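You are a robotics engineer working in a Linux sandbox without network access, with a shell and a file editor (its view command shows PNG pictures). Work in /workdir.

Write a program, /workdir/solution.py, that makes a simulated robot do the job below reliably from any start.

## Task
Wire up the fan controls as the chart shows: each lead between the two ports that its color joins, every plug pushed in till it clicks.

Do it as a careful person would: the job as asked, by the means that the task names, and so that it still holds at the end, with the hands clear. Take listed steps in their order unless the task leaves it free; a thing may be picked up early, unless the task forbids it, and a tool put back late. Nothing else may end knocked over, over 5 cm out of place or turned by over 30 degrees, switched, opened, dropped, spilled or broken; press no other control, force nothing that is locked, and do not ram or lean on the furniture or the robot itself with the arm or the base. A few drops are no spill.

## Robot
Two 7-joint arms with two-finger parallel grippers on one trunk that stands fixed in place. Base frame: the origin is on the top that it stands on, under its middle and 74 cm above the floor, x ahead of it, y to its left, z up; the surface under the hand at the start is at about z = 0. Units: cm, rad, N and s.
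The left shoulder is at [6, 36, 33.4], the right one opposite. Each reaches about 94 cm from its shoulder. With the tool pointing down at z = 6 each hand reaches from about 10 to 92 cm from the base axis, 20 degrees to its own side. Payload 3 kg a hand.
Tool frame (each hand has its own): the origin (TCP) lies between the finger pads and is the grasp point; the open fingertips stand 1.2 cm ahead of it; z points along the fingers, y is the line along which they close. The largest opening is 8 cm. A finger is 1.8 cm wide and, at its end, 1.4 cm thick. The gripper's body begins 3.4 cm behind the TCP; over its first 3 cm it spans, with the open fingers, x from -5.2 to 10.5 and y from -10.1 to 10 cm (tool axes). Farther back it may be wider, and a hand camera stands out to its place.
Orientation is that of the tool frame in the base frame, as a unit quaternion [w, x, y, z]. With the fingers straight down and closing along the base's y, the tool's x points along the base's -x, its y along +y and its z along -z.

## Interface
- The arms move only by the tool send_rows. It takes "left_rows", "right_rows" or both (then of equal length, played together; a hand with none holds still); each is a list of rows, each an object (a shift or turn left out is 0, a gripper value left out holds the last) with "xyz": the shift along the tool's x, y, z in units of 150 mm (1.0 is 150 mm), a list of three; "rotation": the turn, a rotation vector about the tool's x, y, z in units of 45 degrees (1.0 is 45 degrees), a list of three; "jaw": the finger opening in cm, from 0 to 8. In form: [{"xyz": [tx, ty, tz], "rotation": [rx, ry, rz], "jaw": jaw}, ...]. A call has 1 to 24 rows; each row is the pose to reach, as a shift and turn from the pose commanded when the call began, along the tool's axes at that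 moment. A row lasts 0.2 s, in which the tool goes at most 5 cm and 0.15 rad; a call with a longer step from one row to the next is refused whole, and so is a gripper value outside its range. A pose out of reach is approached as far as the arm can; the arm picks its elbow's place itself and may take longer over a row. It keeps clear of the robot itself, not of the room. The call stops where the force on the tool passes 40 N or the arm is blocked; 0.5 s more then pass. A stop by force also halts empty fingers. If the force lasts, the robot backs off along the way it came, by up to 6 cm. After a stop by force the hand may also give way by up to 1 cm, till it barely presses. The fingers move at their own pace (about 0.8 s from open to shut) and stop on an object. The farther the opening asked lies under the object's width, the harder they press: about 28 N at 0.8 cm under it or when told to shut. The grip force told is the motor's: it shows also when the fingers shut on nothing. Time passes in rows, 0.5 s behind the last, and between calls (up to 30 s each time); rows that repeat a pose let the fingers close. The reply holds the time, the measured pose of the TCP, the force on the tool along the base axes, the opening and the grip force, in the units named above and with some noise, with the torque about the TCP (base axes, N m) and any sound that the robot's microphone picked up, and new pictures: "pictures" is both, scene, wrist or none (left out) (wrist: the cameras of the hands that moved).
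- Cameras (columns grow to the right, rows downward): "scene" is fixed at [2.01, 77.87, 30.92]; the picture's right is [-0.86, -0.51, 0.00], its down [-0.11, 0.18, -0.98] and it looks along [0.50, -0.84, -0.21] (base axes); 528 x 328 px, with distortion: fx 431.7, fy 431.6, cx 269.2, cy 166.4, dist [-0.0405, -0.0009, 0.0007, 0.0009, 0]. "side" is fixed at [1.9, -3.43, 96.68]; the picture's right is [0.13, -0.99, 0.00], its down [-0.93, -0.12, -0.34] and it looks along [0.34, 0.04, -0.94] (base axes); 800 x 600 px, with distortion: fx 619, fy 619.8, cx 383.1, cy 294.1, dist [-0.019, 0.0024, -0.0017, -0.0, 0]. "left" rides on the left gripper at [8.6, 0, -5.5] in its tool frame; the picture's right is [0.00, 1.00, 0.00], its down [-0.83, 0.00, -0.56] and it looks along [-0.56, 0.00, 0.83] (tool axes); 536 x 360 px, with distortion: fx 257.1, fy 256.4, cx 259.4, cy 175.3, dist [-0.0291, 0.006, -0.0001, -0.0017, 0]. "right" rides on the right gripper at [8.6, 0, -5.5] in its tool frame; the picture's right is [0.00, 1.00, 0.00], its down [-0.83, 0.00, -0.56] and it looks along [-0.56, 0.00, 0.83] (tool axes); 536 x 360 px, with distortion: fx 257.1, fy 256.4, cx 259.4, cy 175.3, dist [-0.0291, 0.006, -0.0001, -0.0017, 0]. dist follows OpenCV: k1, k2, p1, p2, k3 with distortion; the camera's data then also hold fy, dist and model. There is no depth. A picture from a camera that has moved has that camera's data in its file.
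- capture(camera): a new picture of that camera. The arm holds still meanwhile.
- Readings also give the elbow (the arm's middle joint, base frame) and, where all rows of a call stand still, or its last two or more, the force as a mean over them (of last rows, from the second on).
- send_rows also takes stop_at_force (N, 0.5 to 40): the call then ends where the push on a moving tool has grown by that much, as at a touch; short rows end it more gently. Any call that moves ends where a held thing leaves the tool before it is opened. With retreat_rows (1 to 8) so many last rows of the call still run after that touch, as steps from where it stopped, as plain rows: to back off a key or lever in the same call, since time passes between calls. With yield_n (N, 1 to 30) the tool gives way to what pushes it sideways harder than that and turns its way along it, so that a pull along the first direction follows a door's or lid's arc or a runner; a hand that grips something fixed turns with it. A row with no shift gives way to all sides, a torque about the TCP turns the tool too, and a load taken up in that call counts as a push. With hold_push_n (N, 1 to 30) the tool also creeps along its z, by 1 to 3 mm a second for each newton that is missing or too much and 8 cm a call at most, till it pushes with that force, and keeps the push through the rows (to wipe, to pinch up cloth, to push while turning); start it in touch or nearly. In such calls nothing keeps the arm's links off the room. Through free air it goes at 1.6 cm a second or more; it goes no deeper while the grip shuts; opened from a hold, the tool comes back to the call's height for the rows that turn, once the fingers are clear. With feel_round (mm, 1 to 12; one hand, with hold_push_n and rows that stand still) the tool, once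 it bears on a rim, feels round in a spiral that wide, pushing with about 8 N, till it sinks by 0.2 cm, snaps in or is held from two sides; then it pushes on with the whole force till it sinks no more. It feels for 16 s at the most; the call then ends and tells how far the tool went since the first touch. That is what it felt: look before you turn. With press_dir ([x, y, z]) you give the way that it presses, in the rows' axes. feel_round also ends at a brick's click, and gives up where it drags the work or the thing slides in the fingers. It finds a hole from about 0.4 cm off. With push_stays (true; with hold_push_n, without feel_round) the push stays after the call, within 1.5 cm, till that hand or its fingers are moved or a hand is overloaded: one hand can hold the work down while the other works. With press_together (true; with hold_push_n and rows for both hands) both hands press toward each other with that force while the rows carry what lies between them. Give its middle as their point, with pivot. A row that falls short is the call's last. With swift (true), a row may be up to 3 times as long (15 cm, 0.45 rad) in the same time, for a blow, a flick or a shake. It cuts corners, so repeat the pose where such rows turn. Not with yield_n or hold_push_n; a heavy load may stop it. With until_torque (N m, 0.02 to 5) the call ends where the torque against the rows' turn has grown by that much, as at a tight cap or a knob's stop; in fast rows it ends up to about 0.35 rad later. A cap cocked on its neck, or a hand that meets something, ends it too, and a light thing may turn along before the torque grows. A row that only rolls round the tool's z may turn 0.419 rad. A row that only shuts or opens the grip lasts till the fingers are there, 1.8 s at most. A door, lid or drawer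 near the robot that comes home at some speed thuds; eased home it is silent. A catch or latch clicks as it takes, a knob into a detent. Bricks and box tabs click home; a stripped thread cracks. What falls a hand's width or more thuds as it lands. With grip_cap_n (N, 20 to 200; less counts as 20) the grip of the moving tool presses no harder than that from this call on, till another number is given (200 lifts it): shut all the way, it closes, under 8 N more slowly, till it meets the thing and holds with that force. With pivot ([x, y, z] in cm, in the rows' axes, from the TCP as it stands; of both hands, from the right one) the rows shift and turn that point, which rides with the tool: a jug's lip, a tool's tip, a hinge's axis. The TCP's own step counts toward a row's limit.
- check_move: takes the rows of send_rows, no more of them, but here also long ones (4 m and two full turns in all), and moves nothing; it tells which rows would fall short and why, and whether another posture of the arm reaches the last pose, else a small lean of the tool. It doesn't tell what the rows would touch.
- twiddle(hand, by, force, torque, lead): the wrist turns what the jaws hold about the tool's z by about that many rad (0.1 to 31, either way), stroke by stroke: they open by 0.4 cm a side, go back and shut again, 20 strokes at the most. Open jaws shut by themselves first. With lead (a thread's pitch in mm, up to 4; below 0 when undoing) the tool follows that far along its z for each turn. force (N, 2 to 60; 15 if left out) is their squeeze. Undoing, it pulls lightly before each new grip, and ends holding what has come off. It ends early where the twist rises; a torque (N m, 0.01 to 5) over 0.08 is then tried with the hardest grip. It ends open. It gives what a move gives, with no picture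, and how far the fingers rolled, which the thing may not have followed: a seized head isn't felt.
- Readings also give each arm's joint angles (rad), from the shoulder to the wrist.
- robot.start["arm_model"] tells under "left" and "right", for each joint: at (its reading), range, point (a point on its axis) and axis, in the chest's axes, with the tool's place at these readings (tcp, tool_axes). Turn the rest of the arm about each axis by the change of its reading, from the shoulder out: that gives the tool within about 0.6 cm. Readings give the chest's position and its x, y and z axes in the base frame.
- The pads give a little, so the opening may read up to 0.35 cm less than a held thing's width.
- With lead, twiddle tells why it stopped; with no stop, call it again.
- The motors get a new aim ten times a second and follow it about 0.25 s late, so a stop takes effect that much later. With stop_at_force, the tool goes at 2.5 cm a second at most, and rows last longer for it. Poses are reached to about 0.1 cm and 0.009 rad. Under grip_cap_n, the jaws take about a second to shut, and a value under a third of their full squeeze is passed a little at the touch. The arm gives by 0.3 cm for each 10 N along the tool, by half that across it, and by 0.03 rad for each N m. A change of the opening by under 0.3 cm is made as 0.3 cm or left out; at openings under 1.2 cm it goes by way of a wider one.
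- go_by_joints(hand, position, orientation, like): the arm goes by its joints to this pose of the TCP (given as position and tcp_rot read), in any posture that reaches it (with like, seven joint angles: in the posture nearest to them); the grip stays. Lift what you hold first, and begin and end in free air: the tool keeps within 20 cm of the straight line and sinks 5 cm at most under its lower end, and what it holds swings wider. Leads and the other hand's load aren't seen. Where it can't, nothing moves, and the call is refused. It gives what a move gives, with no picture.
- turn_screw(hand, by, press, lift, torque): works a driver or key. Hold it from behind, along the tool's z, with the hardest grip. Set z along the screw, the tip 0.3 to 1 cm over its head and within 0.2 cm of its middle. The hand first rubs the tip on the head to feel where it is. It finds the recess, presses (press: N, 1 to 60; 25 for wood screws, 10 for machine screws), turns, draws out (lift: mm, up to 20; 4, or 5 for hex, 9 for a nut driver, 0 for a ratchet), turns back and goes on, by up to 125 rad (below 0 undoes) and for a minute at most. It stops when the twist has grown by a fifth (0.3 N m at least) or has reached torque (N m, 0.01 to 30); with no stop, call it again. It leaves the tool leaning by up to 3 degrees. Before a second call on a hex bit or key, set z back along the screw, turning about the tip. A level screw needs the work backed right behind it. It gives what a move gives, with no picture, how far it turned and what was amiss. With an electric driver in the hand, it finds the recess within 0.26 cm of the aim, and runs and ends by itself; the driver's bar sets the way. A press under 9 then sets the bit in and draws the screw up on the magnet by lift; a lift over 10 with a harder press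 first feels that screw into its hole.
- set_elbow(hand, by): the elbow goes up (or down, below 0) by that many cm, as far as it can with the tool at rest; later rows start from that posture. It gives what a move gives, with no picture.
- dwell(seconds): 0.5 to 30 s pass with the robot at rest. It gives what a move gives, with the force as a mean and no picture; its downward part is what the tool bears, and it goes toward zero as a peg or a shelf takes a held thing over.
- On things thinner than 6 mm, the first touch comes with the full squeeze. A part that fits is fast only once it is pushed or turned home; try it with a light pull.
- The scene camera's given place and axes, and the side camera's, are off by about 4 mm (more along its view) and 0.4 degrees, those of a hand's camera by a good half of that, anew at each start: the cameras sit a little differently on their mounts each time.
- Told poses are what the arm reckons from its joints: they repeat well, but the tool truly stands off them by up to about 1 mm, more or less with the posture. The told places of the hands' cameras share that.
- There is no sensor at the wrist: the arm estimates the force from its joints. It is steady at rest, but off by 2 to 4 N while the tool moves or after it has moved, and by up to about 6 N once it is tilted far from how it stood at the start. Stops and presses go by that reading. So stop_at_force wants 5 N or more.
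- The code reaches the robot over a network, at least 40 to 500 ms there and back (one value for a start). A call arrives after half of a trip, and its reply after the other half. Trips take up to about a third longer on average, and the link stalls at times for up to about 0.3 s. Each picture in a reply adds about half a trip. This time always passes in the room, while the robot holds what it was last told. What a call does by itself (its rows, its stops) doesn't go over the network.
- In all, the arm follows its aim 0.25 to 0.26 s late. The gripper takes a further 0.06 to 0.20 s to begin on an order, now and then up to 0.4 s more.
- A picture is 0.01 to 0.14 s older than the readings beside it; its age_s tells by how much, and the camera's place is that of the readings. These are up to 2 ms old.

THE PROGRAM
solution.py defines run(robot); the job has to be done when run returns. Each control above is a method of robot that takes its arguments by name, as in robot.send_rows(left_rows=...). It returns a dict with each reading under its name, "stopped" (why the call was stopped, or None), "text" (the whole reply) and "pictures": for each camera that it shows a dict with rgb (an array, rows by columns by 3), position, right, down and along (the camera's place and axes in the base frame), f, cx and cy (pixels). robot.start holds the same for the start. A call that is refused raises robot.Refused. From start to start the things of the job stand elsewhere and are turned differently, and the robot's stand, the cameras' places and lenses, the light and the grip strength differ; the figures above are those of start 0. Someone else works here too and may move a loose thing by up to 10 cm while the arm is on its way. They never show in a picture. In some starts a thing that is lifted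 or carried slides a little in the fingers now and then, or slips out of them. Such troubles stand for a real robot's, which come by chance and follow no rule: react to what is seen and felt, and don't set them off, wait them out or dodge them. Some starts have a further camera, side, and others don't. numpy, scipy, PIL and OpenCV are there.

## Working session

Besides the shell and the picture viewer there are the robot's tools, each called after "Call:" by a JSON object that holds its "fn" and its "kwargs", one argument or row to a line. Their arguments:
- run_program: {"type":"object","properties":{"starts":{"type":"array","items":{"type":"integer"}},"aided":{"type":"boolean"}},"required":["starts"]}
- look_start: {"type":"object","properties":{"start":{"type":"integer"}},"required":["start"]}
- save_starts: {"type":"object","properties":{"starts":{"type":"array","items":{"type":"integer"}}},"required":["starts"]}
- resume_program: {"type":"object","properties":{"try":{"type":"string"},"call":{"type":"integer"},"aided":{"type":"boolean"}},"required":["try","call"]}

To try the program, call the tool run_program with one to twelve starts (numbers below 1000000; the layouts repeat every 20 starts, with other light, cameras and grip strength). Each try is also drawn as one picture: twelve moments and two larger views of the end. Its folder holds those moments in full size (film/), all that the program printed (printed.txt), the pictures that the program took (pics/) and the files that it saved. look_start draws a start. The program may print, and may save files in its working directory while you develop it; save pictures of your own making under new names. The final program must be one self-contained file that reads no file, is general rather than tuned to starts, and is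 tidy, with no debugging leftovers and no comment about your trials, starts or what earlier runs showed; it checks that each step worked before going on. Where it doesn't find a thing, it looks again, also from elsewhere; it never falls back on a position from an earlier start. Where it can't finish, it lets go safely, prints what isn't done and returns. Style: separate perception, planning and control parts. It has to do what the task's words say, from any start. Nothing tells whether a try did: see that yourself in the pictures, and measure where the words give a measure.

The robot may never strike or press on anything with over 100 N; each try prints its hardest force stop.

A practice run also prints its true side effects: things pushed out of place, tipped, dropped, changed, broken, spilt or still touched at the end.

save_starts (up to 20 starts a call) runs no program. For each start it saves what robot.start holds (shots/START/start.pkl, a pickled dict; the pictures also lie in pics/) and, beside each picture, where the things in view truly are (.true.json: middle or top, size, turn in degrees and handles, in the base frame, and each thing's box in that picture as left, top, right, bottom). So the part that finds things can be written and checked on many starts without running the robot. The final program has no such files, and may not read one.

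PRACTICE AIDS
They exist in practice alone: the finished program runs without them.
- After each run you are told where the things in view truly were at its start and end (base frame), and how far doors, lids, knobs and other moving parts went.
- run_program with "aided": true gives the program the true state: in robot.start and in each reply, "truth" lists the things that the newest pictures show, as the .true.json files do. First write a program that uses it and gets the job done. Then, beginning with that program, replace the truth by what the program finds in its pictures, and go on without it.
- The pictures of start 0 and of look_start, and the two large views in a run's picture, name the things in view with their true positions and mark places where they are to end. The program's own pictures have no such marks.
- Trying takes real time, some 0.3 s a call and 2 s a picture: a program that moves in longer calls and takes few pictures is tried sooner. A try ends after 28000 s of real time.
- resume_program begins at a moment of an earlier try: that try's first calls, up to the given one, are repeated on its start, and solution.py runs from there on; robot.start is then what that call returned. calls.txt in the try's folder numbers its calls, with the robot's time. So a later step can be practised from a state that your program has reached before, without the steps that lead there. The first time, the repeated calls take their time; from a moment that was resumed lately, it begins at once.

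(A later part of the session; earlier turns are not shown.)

```bash
cd /workdir && cat src/00_head.py src/20_planning.py
```

```text
"""Wire up the fan controls as the chart shows.

The hand cameras find the ports, the chart and the plugs. Each plug is taken
from above near its rear end, turned pin down and pushed into a port of its
colour till it clicks. Lengths are in cm, angles in rad and forces in N.
"""
from contextlib import suppress
from copy import copy
from dataclasses import dataclass, field, replace
from itertools import product

import cv2
import numpy as np
from scipy import ndimage
from scipy.optimize import least_squares
from scipy.spatial.transform import Rotation

rad = np.radians
X, Y, Z = np.eye(3)

# The parts' sizes.
PLUG_RADIUS = 0.65
PLUG_HALF = 1.3                 # half the length of a plug's body
PIN = 0.9
BOOT = 1.0
CABLE_RADIUS = 0.2
BOX_TOP = 3.2
PORT_TOP = 3.4
BOX_HALF_DEPTH = 3.5
PORT_PITCH = 5.0
CHART_HALF_WIDTH = 21.0
CHART_LENGTH = 30.4
CHART_DEPTH = 19.3
CHART_SLOPE = rad(59)

# The ports as the chart lists them: the row from left to right, then the lamp.
PORT_NAMES = ("supply OUT", "wall LINE", "wall FAN", "wall LIGHT", "receiver LIGHT IN",
              "receiver FAN IN", "receiver LIGHT OUT", "receiver FAN OUT", "motor POWER",
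              "lamp POWER")
# Each box: its first port, its last port and how far it reaches past them.
BOXES = ((0, 0, 3.5), (1, 3, 2.5), (4, 7, 2.5), (8, 8, 3.0), (9, 9, 3.0))
COLOURS = ("red", "black", "blue", "green", "yellow")


# ----------------------------------------------------------------------------
# Geometry
# ----------------------------------------------------------------------------

def unit(vector):
    return np.asarray(vector, float) / np.linalg.norm(vector)


def heading(angle):
    return np.array([np.cos(angle), np.sin(angle), 0.0])


def bearing(vector):
    return np.arctan2(vector[1], vector[0])


def wrap(angle):
    return (angle + np.pi) % (2 * np.pi) - np.pi


def across(axis):
    """Two unit vectors at right angles to the axis and to each other."""
    first = unit(np.cross(axis, Z if abs(axis[2]) < 0.8 else X))
    return first, np.cross(axis, first)


def grid(*ranges):
    return np.array(list(product(*ranges)), float)


def box_distance(points, low, high):
    """Signed distance from points to a box that lies along their axes."""
    gap = np.maximum(np.subtract(low, points), np.subtract(points, high))
    return np.linalg.norm(np.maximum(gap, 0), axis=-1) + np.minimum(gap.max(axis=-1), 0)


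@dataclass
class Plug:
    colour: str
    centre: np.ndarray
    axis: np.ndarray            # from the cable towards the pin
    match: float = 0.0

    @property
    def tip(self):
        return self.centre + (PLUG_HALF + PIN) * self.axis

    @property
    def rear(self):
        return self.centre - PLUG_HALF * self.axis

    @property
    def slant(self):
        """For a plug in the tool's frame, its angle to the fingers."""
        return np.arctan2(-self.axis[0], self.axis[2])


@dataclass
class Chart:
    foot: np.ndarray            # the middle of the board's lower edge
    yaw: float

    @property
    def axes(self):
        """Rows: away from the robot, to the left, up."""
        return np.array([heading(self.yaw), heading(self.yaw + np.pi / 2), Z])

    def face(self, left, up):
        """Points on the board, so far left of its middle and so far up its slope."""
        left, up = np.broadcast_arrays(left, up)
        local = np.stack([up * np.cos(CHART_SLOPE), left, up * np.sin(CHART_SLOPE)], axis=-1)
        return self.foot + local @ self.axes

    def corners(self):
        sides = (-CHART_HALF_WIDTH, CHART_HALF_WIDTH)
        board = grid(sides, (0, CHART_LENGTH))
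        base = self.foot + grid((CHART_DEPTH,), sides, (0,)) @ self.axes
        return np.vstack([self.face(*board.T), base])

    def distance(self, points):
        ahead, left, up = np.moveaxis((points - self.foot) @ self.axes.T, -1, 0)
        front = up * np.cos(CHART_SLOPE) - ahead * np.sin(CHART_SLOPE)
        body = np.maximum.reduce([front, up - CHART_LENGTH * np.sin(CHART_SLOPE), -ahead])
        side = np.abs(left) - CHART_HALF_WIDTH
        return np.where(np.minimum(body, side) > 0, np.hypot(body, side), np.maximum(body, side))


# ----------------------------------------------------------------------------
# Planning
#
# A pose is (x, y, z, yaw, lean). At yaw 0 and lean 0 the fingers point down and the
# camera is on the robot's side; lean tips the fingers towards the camera's side.
# ----------------------------------------------------------------------------

CAMERA = np.array([8.6, 0, -5.5])
LOOK_DOWN = rad(34)             # the lean at which the camera looks straight down
GRIP_ANGLE = rad(72)            # between the fingers and a held plug
GRIP_REAR = np.array([0.88, 0, 0.62])   # a held plug's rear end, in the tool's frame
GRIP_OPENING = 2.1
TRAVEL_HEIGHT = 26.0
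TETHER = 27.0                   # how far apart the two plugs of a lead may be carried
SPAN = 24.5                     # how far from a port the free plug of its lead is laid
HANG_HEIGHT = 43.0              # held this high, a lead hangs clear of the fittings
TOUCH_HEIGHT = 34.0             # held this high, it stands on its lower plug
HANG_BACK = 6.0                 # how far behind the fingers it hangs
WALLS = (72.5, -53.5)           # the table's far edge and its right edge
SIDES = {"left": 1, "right": -1}


def attitude(pose):
    """The tool's axes as columns, for one pose or many."""
    yaw, lean = pose[..., 3], pose[..., 4]
    cy, sy, cl, sl = np.cos(yaw), np.sin(yaw), np.cos(lean), np.sin(lean)
    rows = [[-cy * cl, -sy, -cy * sl], [-sy * cl, cy, -sy * sl], [sl, 0 * sl, -cl]]
    return np.moveaxis(np.array(rows), (0, 1), (-2, -1))


def pose_with(tool_point, place, yaw, lean):
    """The pose that brings a point of the tool to that place."""
    pose = np.array([0, 0, 0, yaw, lean], float)
    pose[:3] = place - attitude(pose) @ tool_point
    return pose


def shifted(pose, shift, yaw=0.0, lean=0.0):
    return pose + np.append(shift, (yaw, lean))


def fill_in(poses, step=3.0, turn=0.11):
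    """The poses with as many between them as keep the steps that short."""
    path = [np.asarray(poses[0], float)]
    for goal in poses[1:]:
        change = goal - path[-1]
        count = int(max(np.linalg.norm(change[:3]) / step, np.linalg.norm(change[3:]) / turn)) + 1
        path += list(path[-1] + np.outer(np.arange(1, count + 1) / count, change))


def yaw_for(side, yaw):
    """The same yaw within the turn that this arm's wrist can make."""
    middle = -side * rad(38)
    return middle + wrap(yaw - middle)


def nominal_hold(colour):
    axis = np.array([-np.sin(GRIP_ANGLE), 0, np.cos(GRIP_ANGLE)])
    return Plug(colour, GRIP_REAR + PLUG_HALF * axis, axis)


def grip_pose(side, plug):
    dip = np.clip(np.arcsin(-plug.axis[2]), 0, None)
    return pose_with(GRIP_REAR, plug.rear, yaw_for(side, bearing(plug.axis)),
                     dip + GRIP_ANGLE - np.pi / 2)


def tips_down(place, yaw, lean):
    """The pose in which the fingertips all but touch the table at that place."""
    height = 0.9 * abs(np.sin(lean)) + 0.08
    return pose_with(np.array([0, 0, 1.2]), np.append(place[:2], height), yaw, lean)


def seat_pose(hold, port, yaw, tilt=0.0):
    """The pose in which the held plug is home in the port."""
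    return pose_with(hold.tip, port - PIN * Z, yaw, hold.slant - tilt)


class Chain:
    """An arm's kinematics. Like the robot, it follows a path with the least joint motion."""

    def __init__(self, start, hand):
        model, chest = start["arm_model"][hand], np.array(start["chest axes"]).T
        self.side = SIDES[hand]
        self.home, self.limits = np.array(model["at"]), np.array(model["range"])
        self.points = np.array(model["point"]) @ chest.T + start["chest position"]
        self.axes = np.array([unit(chest @ axis) for axis in model["axis"]])
        self.tcp = chest @ model["tcp"] + start["chest position"]
        self.tool = chest @ np.array(model["tool_axes"]).T
        self.crosses = np.array([np.cross(np.eye(3), axis) for axis in self.axes])
        self.rest = self.solve(np.array([0, -1.1, 0, 2.5, 0, 1.8, 0]), park_pose(self.side))

    def forward(self, joints):
        """The tool's place and axes, and each joint's point and axis."""
        angles = (joints - self.home)[:, None, None]
        turns = (np.eye(3) + np.sin(angles) * self.crosses
                 + (1 - np.cos(angles)) * self.crosses @ self.crosses)
        turn, shift, points, axes = np.eye(3), np.zeros(3), np.empty((7, 3)), np.empty((7, 3))
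        for i in range(7):
            points[i], axes[i] = turn @ self.points[i] + shift, turn @ self.axes[i]
            turn = turn @ turns[i]
            shift = points[i] - turn @ self.points[i]
        return turn @ self.tcp + shift, turn @ self.tool, points, axes

    def solve(self, joints, pose):
        """The joints nearest to these that reach the pose well within their limits, or None."""
        goal = attitude(pose)
        if not rad(-135) < -self.side * pose[3] < rad(212):
            return None
        for _ in range(8):
            tcp, tool, points, axes = self.forward(joints)
            twist = goal @ tool.T
            twist = (twist - twist.T)[(2, 0, 1), (1, 2, 0)] / 2
            error = np.concatenate([(pose[:3] - tcp) / 100, twist])
            if np.abs(error).max() < 4e-3:
                slack = np.minimum(joints - self.limits[:, 0], self.limits[:, 1] - joints)
                return joints if slack.min() > 0.07 and slack[3] > 0.08 and joints[3] > 0.7 else None
            jacobian = np.vstack([np.cross(axes, tcp - points).T / 100, axes.T])
            joints = joints + jacobian.T @ np.linalg.solve(jacobian @ jacobian.T + 1e-4 * np.eye(6), error)
        return None

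    def balls(self, joints):
        """Balls (x, y, z, radius) that cover the arm from its foot to its wrist."""
        _, _, points, axes = self.forward(joints)
        shoulder, elbow, wrist = points[0], points[3], points[5]
        back = axes[4] * np.sign(axes[4] @ (elbow - wrist))
        inner = -self.side * axes[5]
        parts = [(wrist, 5), (wrist + 8 * inner, 5), (wrist + 9 * (back + inner), 3.5),
                 (wrist + 17 * back + 5 * inner, 5), (wrist + 23 * back, 6), (wrist + 31 * back, 6),
                 (elbow + 4 * axes[3], 6.5), (elbow - 4 * axes[3], 6.5),
                 ((shoulder + points[2]) / 2, 8), (shoulder, 11), (shoulder - 15 * Z, 8),
                 (shoulder - 29 * Z, 11)]
        return np.array([(*centre, radius) for centre, radius in parts])


# Points (x, y, z, room to keep) on the hand, its camera, the box under it and the wrist.
HAND = np.vstack([
    grid((-2.2, 2.2), np.linspace(-10.1, 10.1, 9), (-3.4, -5.6, -7.8, -10), (0.25,)),
    grid((-5.4,), np.linspace(-3, 3, 6), np.linspace(-4.65, -8.4, 8), (0.4,)),
    grid((9.7,), (-1.6, 0, 1.6), (-5.0,), (0.3,)), grid((11.1, 7.6), (-1.6, 0, 1.6), (-6.8,), (0.3,)),
    grid((0,), (-7, 7), (-12.5,), (3.0,)),
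    [(5, 0, -7.5, 1.5), (0, 0, -13.5, 4.8), (0, 0, -17, 4.8), (0, 0, -21, 5.2), (0, 0, -24.7, 5.3)]])


def finger_points(opening):
    sides = np.array([-1, 1])[:, None]
    return np.vstack([
        grid((-0.9, 0, 0.9), (sides * (opening / 2 + np.array([0.1, 1.4]))).ravel(), (1.2,), (0.3,)),
        grid((-1.1, 1.1), (sides * (opening / 2 + 2.0)).ravel(), (-1.2,), (0.2,))])


class Room:
    """What the arm must keep clear of."""

    def __init__(self, balls, ports=None, chart=None, filled=()):
        self.balls, self.ports, self.chart, self.filled = balls, ports, chart, list(filled)

    def with_filled(self, port):
        return Room(self.balls, self.ports, self.chart, self.filled + [port])

    def with_plugs(self, plugs):
        balls = [np.append(plug.centre + along * plug.axis, PLUG_RADIUS)
                 for plug in plugs for along in (-0.9, 0, 0.9)]
        return Room([*self.balls, *balls], self.ports, self.chart, self.filled)

    def without(self, port):
        return Room(self.balls, self.ports, self.chart, set(self.filled) - {port})

    def distance(self, points, off_chart=0.5):
        x, y, z = np.moveaxis(points, -1, 0)
        gaps = [z, WALLS[0] - x, y - WALLS[1], np.hypot(x, y) - 5,
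                box_distance(points, (-6, -6, 0), (9, 6, 10))]
        low, high = points.reshape(-1, 3).min(axis=0), points.reshape(-1, 3).max(axis=0)
        gaps += [np.linalg.norm(points - ball[:3], axis=-1) - ball[3] for ball in self.balls
                 if box_distance(ball[:3], low, high) < ball[3] + 8]
        if self.chart is not None:
            gaps.append(self.chart.distance(points) - off_chart)
        if self.ports is not None:
            gaps += self._fittings(points)
        return np.minimum.reduce(gaps)

    def _fittings(self, points):
        def post(centre, radius, height):
            side = np.linalg.norm(points[..., :2] - centre[:2], axis=-1) - radius
            above = points[..., 2] - height
            return np.where(np.minimum(side, above) > 0, np.hypot(side, above), np.maximum(side, above))

        left = unit(self.ports[0] - self.ports[8])
        axes = np.array([np.cross(left, Z), left, Z])
        local, ports = points @ axes.T, self.ports @ axes.T
        gaps = [box_distance(local, ports[last] - (BOX_HALF_DEPTH, reach, 9),
                             ports[first] + (BOX_HALF_DEPTH, reach, 0)) for first, last, reach in BOXES]
        motor, lamp = self.ports[8] - 7.4 * left, self.ports[9] - 6.8 * left
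        gaps += [post(motor, 4.5, 4.3), post(motor, 1.0, 5.6), post(lamp, 4.2, 2.6), post(lamp, 3.0, 4.6)]
        return gaps + [post(self.ports[port], PLUG_RADIUS + 0.5, BOX_TOP + 5) for port in self.filled]

    def hand_room(self, poses, opening, hold=None):
        """For each pose, the room left round the hand; below zero it touches something."""
        def placed(parts):
            return poses[:, None, :3] + parts[:, :3] @ attitude(poses).transpose(0, 2, 1)

        poses, fingers = np.atleast_2d(poses), finger_points(opening)
        body = np.vstack([HAND] + ([np.append(hold.tip, 0.2)] if hold else []))
        room = (self.distance(placed(body)) - body[:, 3]).min(axis=1)
        tips = (self.distance(placed(fingers) + PLUG_RADIUS * Z, 0) - fingers[:, 3]).min(axis=1)
        return np.where(tips < 0, np.minimum(room, tips), room)


@dataclass
class Mover:
    """An arm in a posture, for trying out paths."""
    chain: Chain
    joints: np.ndarray
    pose: np.ndarray

    def after(self, room, poses, opening=GRIP_OPENING, hold=None):
        """The arm after it has gone through the poses; None if it can't or would touch something."""
        path = fill_in([self.pose, *poses], step=2.0, turn=0.08)
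        rooms = room.hand_room(path, opening, hold)
        if rooms[1:].min() < min(rooms[0] - 0.1, 0):
            return None
        joints, balls = self.joints, []
        for pose in [*path[2:-1:2], path[-1]]:
            joints = self.chain.solve(joints, pose)
            if joints is None:
< truncated lines 358-601 >
...plug.colour) is not None:
            return fuss - 8
        if mate is None:
            return fuss + 10
        ahead = (plug.centre[0] + mate.centre[0]) / 2 - self.ports[:-1, 0].mean()
        covered = 1 - uncovered_length(self.views, plug, mate) / np.linalg.norm(plug.centre - mate.centre)
        return 0.7 * fuss + 0.15 * ahead + (covered > 0.05) * (1.5 + 4 * covered)


@dataclass
class Move:
    """One thing to do with a plug.

    "seat" takes a loose plug to a port, and "reseat" a seated one out and back in; both lay
    the lead's other plug down on the way, if that is loose. "push" and "drag" bring a plug
    to where it can be taken. "free" draws its lead out of the chart's fold.
    """
    kind: str
    cost: float
    plug: Plug
    port: int = None
    mate: np.ndarray = None         # where the lead's other plug lies, if it is loose
    other_end: np.ndarray = None    # where that one will be once this one is seated
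    stroke: list = None             # the poses of a push, a drag or a freeing pull
    opening: float = 0.0
    onward: np.ndarray = None       # how much farther a freeing pull goes, if there is room
    hand: str = ""


def pick_rooms(room, plugs):
    """For each plug, the room left round a hand that takes it."""
    grips = np.array([grip_pose(1, plug) for plug in plugs])
    return np.minimum(room.hand_room(grips, GRIP_OPENING),
                      room.hand_room(grips + (0, 0, 3.5, 0, 0), GRIP_OPENING))


def awkwardness(scene, room, colour, place, angle):
    """A cost for a plug's coming to lie about so: how hard it may then be to take."""
    place = np.append(place[:2], PLUG_RADIUS)
    likely = [Plug(colour, place + shift, heading(angle + turn))
              for shift in (0 * X, 1.2 * X, -1.2 * X, 2.4 * X, -2.4 * X, 2 * Y, -2 * Y)
              for turn in rad((-18, 0, 18))]
    near = sum(max(1 - np.linalg.norm(other.centre - place) / 6.5, 0)
               for other in scene.plugs if other.colour != colour)
    return 4 * np.mean(pick_rooms(room, likely) < 0) + 5 * near


def resting_places(scene, room, colour, other_end):
    """Places before the row for a plug that points away from its lead's other end, with costs."""
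    for angle in rad(np.arange(-120, 121, 6)):
        place = np.append((other_end + SPAN * heading(angle))[:2], PLUG_RADIUS)
        if scene.ports[:-1, 0].mean() + 9 < place[0] < scene.chart.foot[0] - 6:
            yield awkwardness(scene, room, colour, place, angle), place


def landings(scene, room, port):
    """The best places for a lead's second plug while its first goes to this port, with costs."""
    colour, target = scene.wiring[port], scene.ports[port]
    seats = free_seats(1, room, nominal_hold(colour), port)
    if not seats:
        return []
    onward = bearing(scene.ports[sum(scene.ports_of(colour)) - port] - target)
    options = []
    for cost, place in resting_places(scene, room.with_filled(port), colour, target):
        twist = abs(bearing(place - target) - 2 * onward)     # too much of it coils the finished lead
        options.append((cost + rank_seats(seats, place)[0][0] + 1.5 * max(twist - rad(150), 0), place))
    return sorted(options, key=lambda option: option[0])[:3]


def shuts_out(scene, room, port):
    """Whether a plug in this port would leave no way into another empty port."""
    hold, after = nominal_hold(""), room.with_filled(port)
    return any(not free_seats(1, after, hold, other) and free_seats(1, room, hold, other)
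               for other in range(len(scene.ports)) if other not in after.filled
               and np.linalg.norm(scene.ports[other] - scene.ports[port]) < 20)


def ready_ports(scene, room, colour):
    """The ports for this lead's next plug, such that the lead can then be finished."""
    empty = [port for port in scene.ports_of(colour) if port not in scene.filled]
    return [port for port in empty if not shuts_out(scene, room, port)
            and not any(shuts_out(scene, room.with_filled(port), other) for other in empty if other != port)]


def seating_moves(scene, plug, ports, places):
    anchor, mate = scene.anchor(plug.colour), scene.mate(plug)
    for port in ports:
        if anchor is not None:
            yield Move("seat", 0.0, plug, port, other_end=anchor)
            continue
        start = mate.centre if mate else plug.centre - 30 * plug.axis
        for extra, place in places[port]:
            yield Move("seat", extra + 0.02 * np.linalg.norm(place - start), plug, port, start, place)


def reseating_moves(scene, room, port):
    """Ways to lay a begun lead's loose plug down anew, by taking its seated one out."""
    colour, room = scene.wiring[port], room.without(port)
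    seated = Plug(colour, scene.ports[port] + PLUG_HALF * Z, -Z)
    mate = scene.mate(seated)
    start = mate.centre if mate else scene.ports[port] + 15 * X
    for extra, place in landings(scene, room, port):
        yield Move("reseat", scene.delay(seated) + extra + (5.5 if mate else 12), seated, port, start, place)


def pushing_moves(scene, room, plug):
    """Pushes with shut fingers that bring the plug to where it can be taken."""
    level = unit(plug.axis * (1, 1, 0))
    others = [colour for colour in COLOURS if colour != plug.colour]
    for sense, length in product((-1, 1), (2.5, 4, 6, 8, 11)):
        way = sense * np.cross(Z, level)
        risk = awkwardness(scene, room, plug.colour, plug.centre + length * way, bearing(level))
        if risk > 2.5:
            continue
        swept = (plug.centre * (1, 1, 0) + CABLE_RADIUS * Z
                 + grid(np.arange(-1.4, 1.5, 0.4), np.arange(0.7, length + 2.6, 0.2)) @ [level, way])
        piled = 0.08 * (cable_cover(scene.views, swept, others) > 0.6).sum()
        for flip, lean in product((0, np.pi), (-12, 0, 15)):
            start = tips_down(plug.centre - 0.3 * level - (PLUG_RADIUS + 1.25) * way,
                              bearing(way) + flip, rad(lean))
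            stroke = [start, shifted(start, (length + 0.35) * way)]
            if room.hand_room(fill_in([shifted(start, 5 * Z), *stroke]), 0).min() > 0:
                yield Move("push", 1.8 + 0.6 * risk + 2 * piled + 0.05 * length + 0.01 * abs(lean)
                           + 3 * clutter(scene.views, start, 0), plug, stroke=stroke)


def loose_grips(scene, room, plug):
    """Grips from whichever side is free, good enough for dragging: cost, pose, opening and skew."""
    grips = []
    skews = wrap(2 * (scene.chart.yaw + rad(np.arange(0, 180, 10)) - bearing(plug.axis))) / 2
    for skew, flip, lean in product(skews[abs(skews) < rad(63)], (0, np.pi), rad((0, -15, 15, -31, 30))):
        grip = tips_down(plug.centre, bearing(plug.axis) + skew + flip, lean)
        opening = GRIP_OPENING + 0.2 + 3.4 * abs(np.sin(skew))
        if room.hand_room([grip, shifted(grip, 4 * Z)], opening).min() > 0:
            cost = 1.3 * abs(skew) + 0.7 * abs(lean) + min(2 * clutter(scene.views, grip, opening), 2)
            grips.append((cost, grip, opening, skew))
    return sorted(grips, key=lambda option: option[0])


def dragging_moves(scene, room, plug):
    """Drags that bring the plug to where it can be taken."""
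    angle, anchor = bearing(plug.axis), scene.anchor(plug.colour)
    grips = loose_grips(scene, room, plug)
    places = []
    for place in grid(scene.chart.foot[0] - np.array([9, 11, 13.5]), plug.centre[1] + np.arange(-9, 10, 3), (0,)):
        far = np.linalg.norm((place - plug.centre)[:2])
        if far > 3 and (anchor is None or np.linalg.norm(place - anchor) < TETHER):
            places.append((awkwardness(scene, room, plug.colour, place, angle) + 0.04 * far, place))
    best = [sorted(options, key=lambda option: option[0])[:count] for options, count in ((grips, 6), (places, 3))]
    for (cost, grip, opening, skew), (extra, place) in product(*best):
        end = shifted(grip, (place - plug.centre) * (1, 1, 0) + 0.15 * Z, yaw=-skew)
        halfway = shifted(grip, (end[:3] - grip[:3]) / 2)
        for lift in (2, 6):
            stroke = [grip, *(shifted(pose, lift * Z) for pose in (grip, halfway, end)), end]
            if room.hand_room(fill_in(stroke), opening).min() > 0:
                yield Move("drag", 2.0 + cost + 0.6 * extra + 0.1 * lift, plug, stroke=stroke, opening=opening)
                break


def freeing_moves(scene, room, plug, outward):
    """Pulls that slide the plug's lead along the chart's fold and out at the corner."""
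    chart = scene.chart
    corner = chart.foot + CHART_HALF_WIDTH * outward
    lead = scene.lead_by_chart(plug.colour, outward, np.arange(-8, 25, 0.25))
    for spot, turn, lean in product(lead[::3], (0, 10, -10, 20, -20, 35, -35), (0, -7)):
        grip = tips_down(spot, chart.yaw + rad(turn), rad(lean))
        along, aside, _ = np.abs((lead - spot) @ attitude(grip)).T
        opening = max(2 * aside[along < 1.25].max() + 0.5, 2.5)
        if opening < 7 and room.hand_room([grip, shifted(grip, 5 * Z)], opening).min() > 0:
            inward = (corner - spot) @ outward
            past = corner + 10 * outward - 3.5 * chart.axes[0]
            stroke = [grip, shifted(grip, 0.3 * Z), np.array([*past[:2], grip[2] + 0.3, *grip[3:]])]
            cost = 0.15 * abs(inward - 4) + 0.2 * opening + 0.01 * abs(turn) + 0.05 * abs(lean)
            yield Move("free", cost + 6 * clutter(scene.views, grip, opening), plug,
                       stroke=stroke, opening=opening, onward=max(inward, 9) * outward)


def cheapest(moves, count, surcharge):
    return [replace(move, cost=move.cost + surcharge)
            for move in sorted(moves, key=lambda move: move.cost)[:count]]


def lead_moves(scene, room, colour):
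    """All that could be done next with this lead."""
    plugs = [plug for plug in scene.plugs if plug.colour == colour]
    ports, outward = ready_ports(scene, room, colour), scene.caught(colour)
    if not ports:
        return
    if plugs and outward is not None:
        yield from cheapest(freeing_moves(scene, room, plugs[0], outward), 12, scene.delay(plugs[0]) + 5)
        return
    seated = scene.filled.intersection(scene.ports_of(colour))
    places = {} if seated else {port: landings(scene, room, port) for port in ports}
    for plug in plugs:
        around = room.with_plugs(scene.others(plug))
        delay, needless = scene.delay(plug), 0
        if pick_rooms(around, [plug])[0] > 0:
            crowding = min(3 * clutter(scene.views, grip_pose(1, plug), GRIP_OPENING, 0.3), 3)
            needless = 4 * (crowding < 1.5)
            yield from cheapest(seating_moves(scene, plug, ports, places), 6, delay + crowding)
        if plug.centre[2] < 2.2:
            yield from cheapest(pushing_moves(scene, around, plug), 8, delay + needless + 1)
            yield from cheapest(dragging_moves(scene, around, plug), 8, delay + needless + 1)
    for port in seated:
        yield from reseating_moves(scene, room, port)


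def possible_moves(scene):
    room = Room([], scene.ports, scene.chart, scene.filled)
    for colour in COLOURS:
        for move in lead_moves(scene, room, colour):
            failures = scene.failures(move.kind, move.plug)
            if failures < 3:
                yield replace(move, cost=move.cost + 2.5 * failures)


def plan_taking(mover, room, plug):
    """The pose to look at the plug from, and the arm holding it; (None, None) if it can't."""
    grip = grip_pose(mover.chain.side, plug)
    for look in close_poses(grip):
        _, there = mover.route(room, look)
        holding = there and there.after(room, [shifted(grip, 3.5 * Z), grip])
        if holding:
            return look, holding
    return None, None


def plan_carrying(mover, room, hold, move):
    """For a plug just gripped, the whole way to its port and the seat pose; else (None, None)."""
    if move.kind == "reseat":
        lifts = [[shifted(mover.pose, 6 * Z), shifted(mover.pose, 14 * Z + 5 * heading(mover.pose[3]), lean=-0.6)]]
    else:
        lifts = lift_paths(mover.pose, move.other_end if move.mate is None else None)
    lift, lifted = mover.first(room, lifts, 1.3)
    path, seat = plan_seating(lifted, room, hold, move) if lift else (None, None)
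    return path and lift + path, seat


def plan_laying_down(scene, mover, room, hold, other_end):
    """A way to put the held plug down where it can be taken again, or None."""
    places = sorted(resting_places(scene, room, hold.colour, other_end),
                    key=lambda option: option[0] + 0.05 * np.linalg.norm(option[1] - mover.pose[:3]))
    for _, place in places[:8]:
        yaw = yaw_for(mover.chain.side, bearing(place - other_end))
        down = pose_with(hold.centre, place + 0.3 * Z, yaw, hold.slant - np.pi / 2)
        above = shifted(down, 13 * Z - 3 * heading(yaw), lean=rad(25))
        path = [shifted(mover.pose, np.clip(14 - mover.pose[2], 0, 6) * Z), above, shifted(down, 2.5 * Z), down]
        if mover.after(room, path, GRIP_OPENING):
            return path
    return None


def plan_steadying(mover, room, chart):
    """The way to where the shut fingers lie level just over the chart's top edge, or None."""
    side = mover.chain.side
    for aside in (9, 13, 5):
        pose = pose_with(-0.9 * X, chart.face(side * aside, CHART_LENGTH) + 1.5 * Z,
                         yaw_for(side, chart.yaw + np.pi), rad(88))
        path, there = mover.route(room, shifted(pose, 6 * Z), 0)
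        if there and there.after(room, [pose], 0):
            return path + [pose]
    return None


def stroke_for(side, stroke):
    """The stroke within the turn of this arm's wrist."""
    return [shifted(pose, 0 * Z, yaw_for(side, stroke[0][3]) - stroke[0][3]) for pose in stroke]


def is_feasible(move, mover, room):
    if move.kind == "free" and mover.chain.side * move.onward[1] < 0:
        return False
    if move.stroke:
        stroke = stroke_for(mover.chain.side, move.stroke)
        _, there = mover.route(room, shifted(stroke[0], 8 * Z), move.opening)
        return bool(there and there.after(room, stroke, move.opening))
    if move.kind == "reseat":
        room = room.without(move.port)
        _, holding = plan_unplugging(mover, room, move)
    else:
        _, holding = plan_taking(mover, room, move.plug)
    return bool(holding and plan_carrying(holding, room, nominal_hold(move.plug.colour), move)[0])


def choose_move(scene, arms):
    """The cheapest move that an arm can make. arms: hand -> (Mover, Room), the ready one first."""
    options = []
    for move, (rank, hand) in product(possible_moves(scene), enumerate(arms)):
        yaw = SIDES[hand] * yaw_for(SIDES[hand], move.stroke[0][3] if move.stroke else bearing(move.plug.axis))
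        strain = 0 if move.kind == "reseat" else np.interp(yaw, rad((-215, -170, 20, 80)), (3, 0, 0, 4))
        options.append(replace(move, hand=hand, cost=move.cost + 0.15 * rank + strain))
    return next((move for move in sorted(options, key=lambda move: move.cost)
                 if is_feasible(move, *arms[move.hand])), None)
```

```bash
cd /workdir && sed -n 222,475p src/20_planning.py
```

```text
        rooms = room.hand_room(path, opening, hold)
        if rooms[1:].min() < min(rooms[0] - 0.1, 0):
            return None
        joints, balls = self.joints, []
        for pose in [*path[2:-1:2], path[-1]]:
            joints = self.chain.solve(joints, pose)
            if joints is None:
                return None
            balls.append(self.chain.balls(joints)[:8])
        balls = np.array(balls)
        if (room.distance(balls[..., :3]) - balls[..., 3]).min() < 0.5:
            return None
        return Mover(self.chain, joints, path[-1])

    def first(self, room, paths, opening=GRIP_OPENING, hold=None):
        """The first of the paths that is free, and the arm after it; else (None, None)."""
        for path in paths:
            mover = self.after(room, path, opening, hold)
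            if mover:
                return path, mover
        return None, None

    def route(self, room, goal, opening=GRIP_OPENING):
        """A free way to the goal that passes over the leads, and the arm after it."""
        def raised(pose, height, lean=None):
            return np.array([*pose[:2], max(pose[2], height), pose[3], pose[4] if lean is None else lean])

        middle = np.array([40, -5 * self.chain.side, 30, (self.pose[3] + goal[3]) / 2, 0])
        up, down = raised(self.pose, TRAVEL_HEIGHT), raised(goal, TRAVEL_HEIGHT)
        paths = [[up, down, goal], [up, middle, down, goal],
                 [raised(self.pose, TRAVEL_HEIGHT, 0), middle, raised(goal, TRAVEL_HEIGHT, 0), goal],
                 [raised(self.pose, 18), middle, raised(goal, 18), goal]]
        return self.first(room, paths, opening)


def park_pose(side):
    return np.array([21, 39 * side, 52, 0, 0], float)


def survey_poses(side):
    """From where the camera sees the whole work area, each part at least twice."""
    return [pose_with(CAMERA, (42, -17 * side, 38), rad(20) * side, LOOK_DOWN),
            pose_with(CAMERA, (35, 0, 38), 0, LOOK_DOWN - rad(6)),
            pose_with(CAMERA, (42, 20 * side, 38), 0, LOOK_DOWN)]


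def search_poses(side):
    """From where the camera sees past the work area's edges and beside the chart."""
    return [pose_with(CAMERA, place, rad(yaw), rad(lean)) for place, yaw, lean in
            (((44, 36 * side, 34), -30 * side, 0), ((30, 30 * side, 36), 0, 34),
             ((26, 0, 36), -40 * side, 20), ((44, -30 * side, 34), -20 * side, 0),
             ((36, -22 * side, 34), -80 * side, 10))]


def calibration_poses(side, ports):
    """Two nearer views of the ports from other sides than the survey's."""
    middle = ports[4]
    return [pose_with(CAMERA, middle + (4, 4 * side, 30), -rad(90) * side, rad(15)),
            pose_with(CAMERA, middle + (8, -12 * side, 28), -rad(165) * side, rad(20))]


def close_poses(grip):
    """Poses from which to look at a plug before taking it, the best first."""
    target = grip[:3] * (1, 1, 0) + max(grip[2] - 1.4, 0) * Z
    return [pose_with(CAMERA, target - back * heading(grip[3]) + height * Z, grip[3], rad(lean))
            for back, height, lean in ((1, 19, 22), (4, 19, 10), (7, 18, 0), (1, 25, 22), (9, 22, -5))]


def footprint(pose, opening, reach=0.0):
    """Points just over the ground under the fingertips."""
    sides = np.array([-1, 1])[:, None] * np.arange(opening / 2 - reach, opening / 2 + 1.55, 0.15)
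    local = grid(np.arange(-1.0, 1.01, 0.2), sides.ravel(), (1.2,))
    return pose[:3] + local @ attitude(pose).T


def clutter(views, pose, opening, reach=0.0):
    """How much of other leads lies where the fingers come down, as an area."""
    points = footprint(pose, opening, reach)
    points[:, 2] = max(points[:, 2].min(), CABLE_RADIUS) + 0.05
    return 0.03 * (cable_cover(views, points) > 0.6).sum()


def hover_poses(seat):
    """Where the held plug waits before the port, and where its pin is just over it."""
    return shifted(seat, 7.5 * Z - 0.2 * heading(seat[3])), shifted(seat, (PIN + 0.4) * Z)


def retreat_paths(seat):
    """Ways out from a seated plug: straight back first, then to either side."""
    away, left = heading(seat[3]), heading(seat[3] + np.pi / 2)
    return [[shifted(seat, back * away + rise * Z, lean=-rad(less)),
             shifted(seat, (back + 7) * away + aside * left + (rise + 9) * Z, lean=-rad(20)),
             shifted(seat, (back + 10) * away + aside * left + (rise + 18) * Z, lean=-rad(45))]
            for aside in (0, 7, -7)
            for back, rise, less in ((5, 1.6, 0), (4, 2.0, 3), (3, 2.2, 6), (2.4, 2.5, 9))]


def free_seats(side, room, hold, port):
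    """The poses in which there is room to seat the held plug, each with a cost."""
    yaws = yaw_for(side, rad(np.arange(-75, 76, 5)))
    options = []
    for tilt in (0, 4, -4):
        seats = np.array([seat_pose(hold, room.ports[port], yaw, rad(tilt)) for yaw in yaws])
        rooms = np.min([room.hand_room(seats + np.append(lift * Z, (0, 0)), 1.3) for lift in (0, 1.6)], axis=0)
        options += [(0.5 * abs(seat[3]) + 0.1 * abs(tilt) + 1.5 * max(0.6 - space, 0), seat)
                    for seat, space in zip(seats, rooms) if space > 0.02]
    return options


def rank_seats(options, towards):
    """The seats, the best first, for a lead that runs to that point: the hand shouldn't cross it."""
    def crossing(seat):
        return 1.2 * max(rad(75) - abs(wrap(bearing(towards - seat[:3]) - seat[3])), 0)

    return sorted(((cost + crossing(seat), seat) for cost, seat in options), key=lambda option: option[0])


def laying_path(start, mate, place, seat):
    """Lift the lead till it hangs, stand its other plug on the place and tip that over."""
    outward = bearing(place - seat[:3])
    apart = wrap(outward - seat[3])
    yaw = seat[3] - np.sign(apart) * max(np.pi / 2 - abs(apart), 0)
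    stand = place + 2.8 * heading(outward)
    lifted = np.array([*(0.3 * start[:2] + 0.7 * mate[:2]), HANG_HEIGHT, start[3], 0])
    over = np.array([*(stand + HANG_BACK * heading(yaw))[:2], HANG_HEIGHT, yaw, 0])
    tipped = np.array([*(0.4 * over[:2] + 0.6 * seat[:2]), 0.8 * TOUCH_HEIGHT, yaw, rad(20)])
    return [lifted, over, shifted(over, (TOUCH_HEIGHT - HANG_HEIGHT) * Z), tipped]


def carry_paths(wait, tether):
    """Ways to where a plug waits before its port, within reach of its lead's other end."""
    for height, back, lean in ((3, 8, 30), (0, 9, 30), (0, 5, 20), (8, 9, 35), (8, 3, 30)):
        before = shifted(wait, back * heading(wait[3]) + height * Z, lean=-rad(lean))
        before[:3] = within(before[:3], tether, TETHER)
        yield [before, wait]


def within(point, anchor, reach):
    """The nearest point at the same height that is within reach of the anchor."""
    offset = (point - anchor) * (1, 1, 0)
    room = np.sqrt(max(reach**2 - (point[2] - anchor[2])**2, 25))
    return point - offset * max(1 - room / max(np.linalg.norm(offset), 1e-6), 0)


def lift_paths(grip, anchor=None):
    """Ways up from the grip, to where the camera sees the held plug before the table."""
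    back = -heading(grip[3])
    for height, lean in ((10, 15), (10, -5), (15, 15), (6, -15)):
        top = np.array([*(grip[:3] + 2 * back + height * Z), grip[3], rad(lean)])
        if anchor is not None:
            top[:3] = within(top[:3], anchor, TETHER)
        yield [shifted(grip, 0.5 * back + 3.5 * Z), top]


def rising_paths(pose):
    """Ways up from the table: straight up first."""
    return [[shifted(pose, 3 * Z), shifted(pose, 10 * Z + shift)]
            for shift in (0 * X, -4 * X, 4 * X, 4 * Y, -4 * Y)]


def settle_seat(mover, room, hold, port, yaw):
    """The seat pose near that yaw for the plug as it is now held, or None."""
    for tilt, turn in product((0, 3, -3, 6, -6, 9), (0, 10, -10)):
        seat = seat_pose(hold, room.ports[port], yaw + rad(turn), rad(tilt))
        if mover.after(room, [shifted(seat, 5 * Z), seat], 1.3):
            return seat
    return None


def plan_seating(mover, room, hold, move):
    """The way to the move's port and the seat pose for a lifted plug; (None, None) if there is none."""
    seats = rank_seats(free_seats(mover.chain.side, room, hold, move.port), move.other_end)
    for _, seat in seats[:6] + seats[6:30:4]:
        wait, hover = hover_poses(seat)
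        laying = [] if move.mate is None else laying_path(mover.pose, move.mate, move.other_end, seat)
        paths = [laying + path for path in carry_paths(wait, move.other_end)]
        path, there = mover.first(room, paths, 1.3, hold)
        seated = there and there.after(room, [hover, seat], 1.3)
        if seated and seated.first(room, retreat_paths(seat)[:4])[0]:
            return path, seat
    return None, None


def plan_unplugging(mover, room, move):
    """The way in to a seated plug, and the arm holding it; (None, None) if there is none."""
    seats = free_seats(mover.chain.side, room, nominal_hold(move.plug.colour), move.port)
    for _, seat in rank_seats(seats, move.mate)[:20:2]:
        for path in retreat_paths(seat)[:4]:
            _, there = mover.route(room, path[-1])
            path = [*path[::-1], seat]
            holding = there and there.after(room, path[1:], 2.6)
            if holding:
                return path, holding
    return None, None


@dataclass
class Scene:
    """What is known of the work."""
    ports: np.ndarray
    wiring: tuple               # the colour that belongs in each port
    chart: Chart
    filled: set = field(default_factory=set)
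    plugs: list = field(default_factory=list)       # the loose ones
    views: list = field(default_factory=list)
    tried: list = field(default_factory=list)       # (kind of move, colour, place)

    def ports_of(self, colour):
        return [port for port, wanted in enumerate(self.wiring) if wanted == colour]

    def anchor(self, colour):
        """Where the lead leaves its seated plug, if it has one."""
        for port in self.ports_of(colour):
            if port in self.filled:
                return self.ports[port] + (2 * PLUG_HALF + BOOT) * Z
        return None

    def mate(self, plug):
        return next((other for other in self.plugs
                     if other.colour == plug.colour and other is not plug), None)

    def others(self, plug):
        return [other for other in self.plugs if other is not plug]

    def failures(self, kind, plug):
        """How often this kind of move was tried on the plug and left it where it is."""
        return sum(entry[:2] == (kind, plug.colour) and np.linalg.norm(entry[2] - plug.centre) < 1.5
                   for entry in self.tried)

    def caught(self, colour):
        """Where this lead runs into the chart's fold, the way out along that; else None."""
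        ahead, left, _ = self.chart.axes
        plugs = [plug.centre - self.chart.foot for plug in self.plugs if plug.colour == colour]
        hidden = len(plugs) + len(self.filled.intersection(self.ports_of(colour))) < 2
        for outward in (left, -left):
            if hidden or any(plug @ ahead > 1 and plug @ outward > CHART_HALF_WIDTH for plug in plugs):
                lead = self.lead_by_chart(colour, outward, np.arange(1, 14, 0.25))
                if np.any((lead - self.chart.foot) @ ahead > -0.75):
                    return outward
        return None

    def lead_by_chart(self, colour, outward, distances):
        """Points of a lead before the chart, at those distances from its corner."""
        starts = self.chart.foot * (1, 1, 0) + np.outer(CHART_HALF_WIDTH - distances, outward)
        return trace_lead(self.views, colour, starts, -self.chart.axes[0])

    def delay(self, plug):
        """A cost that puts the plugs in order: the begun lead's, those on top, those near the row."""
        fuss = sum(kind != "seat" and colour == plug.colour for kind, colour, _ in self.tried)
        mate = self.mate(plug)
        if self.anchor(plug.colour) is not None:
            return fuss - 8
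        if mate is None:
            return fuss + 10
```

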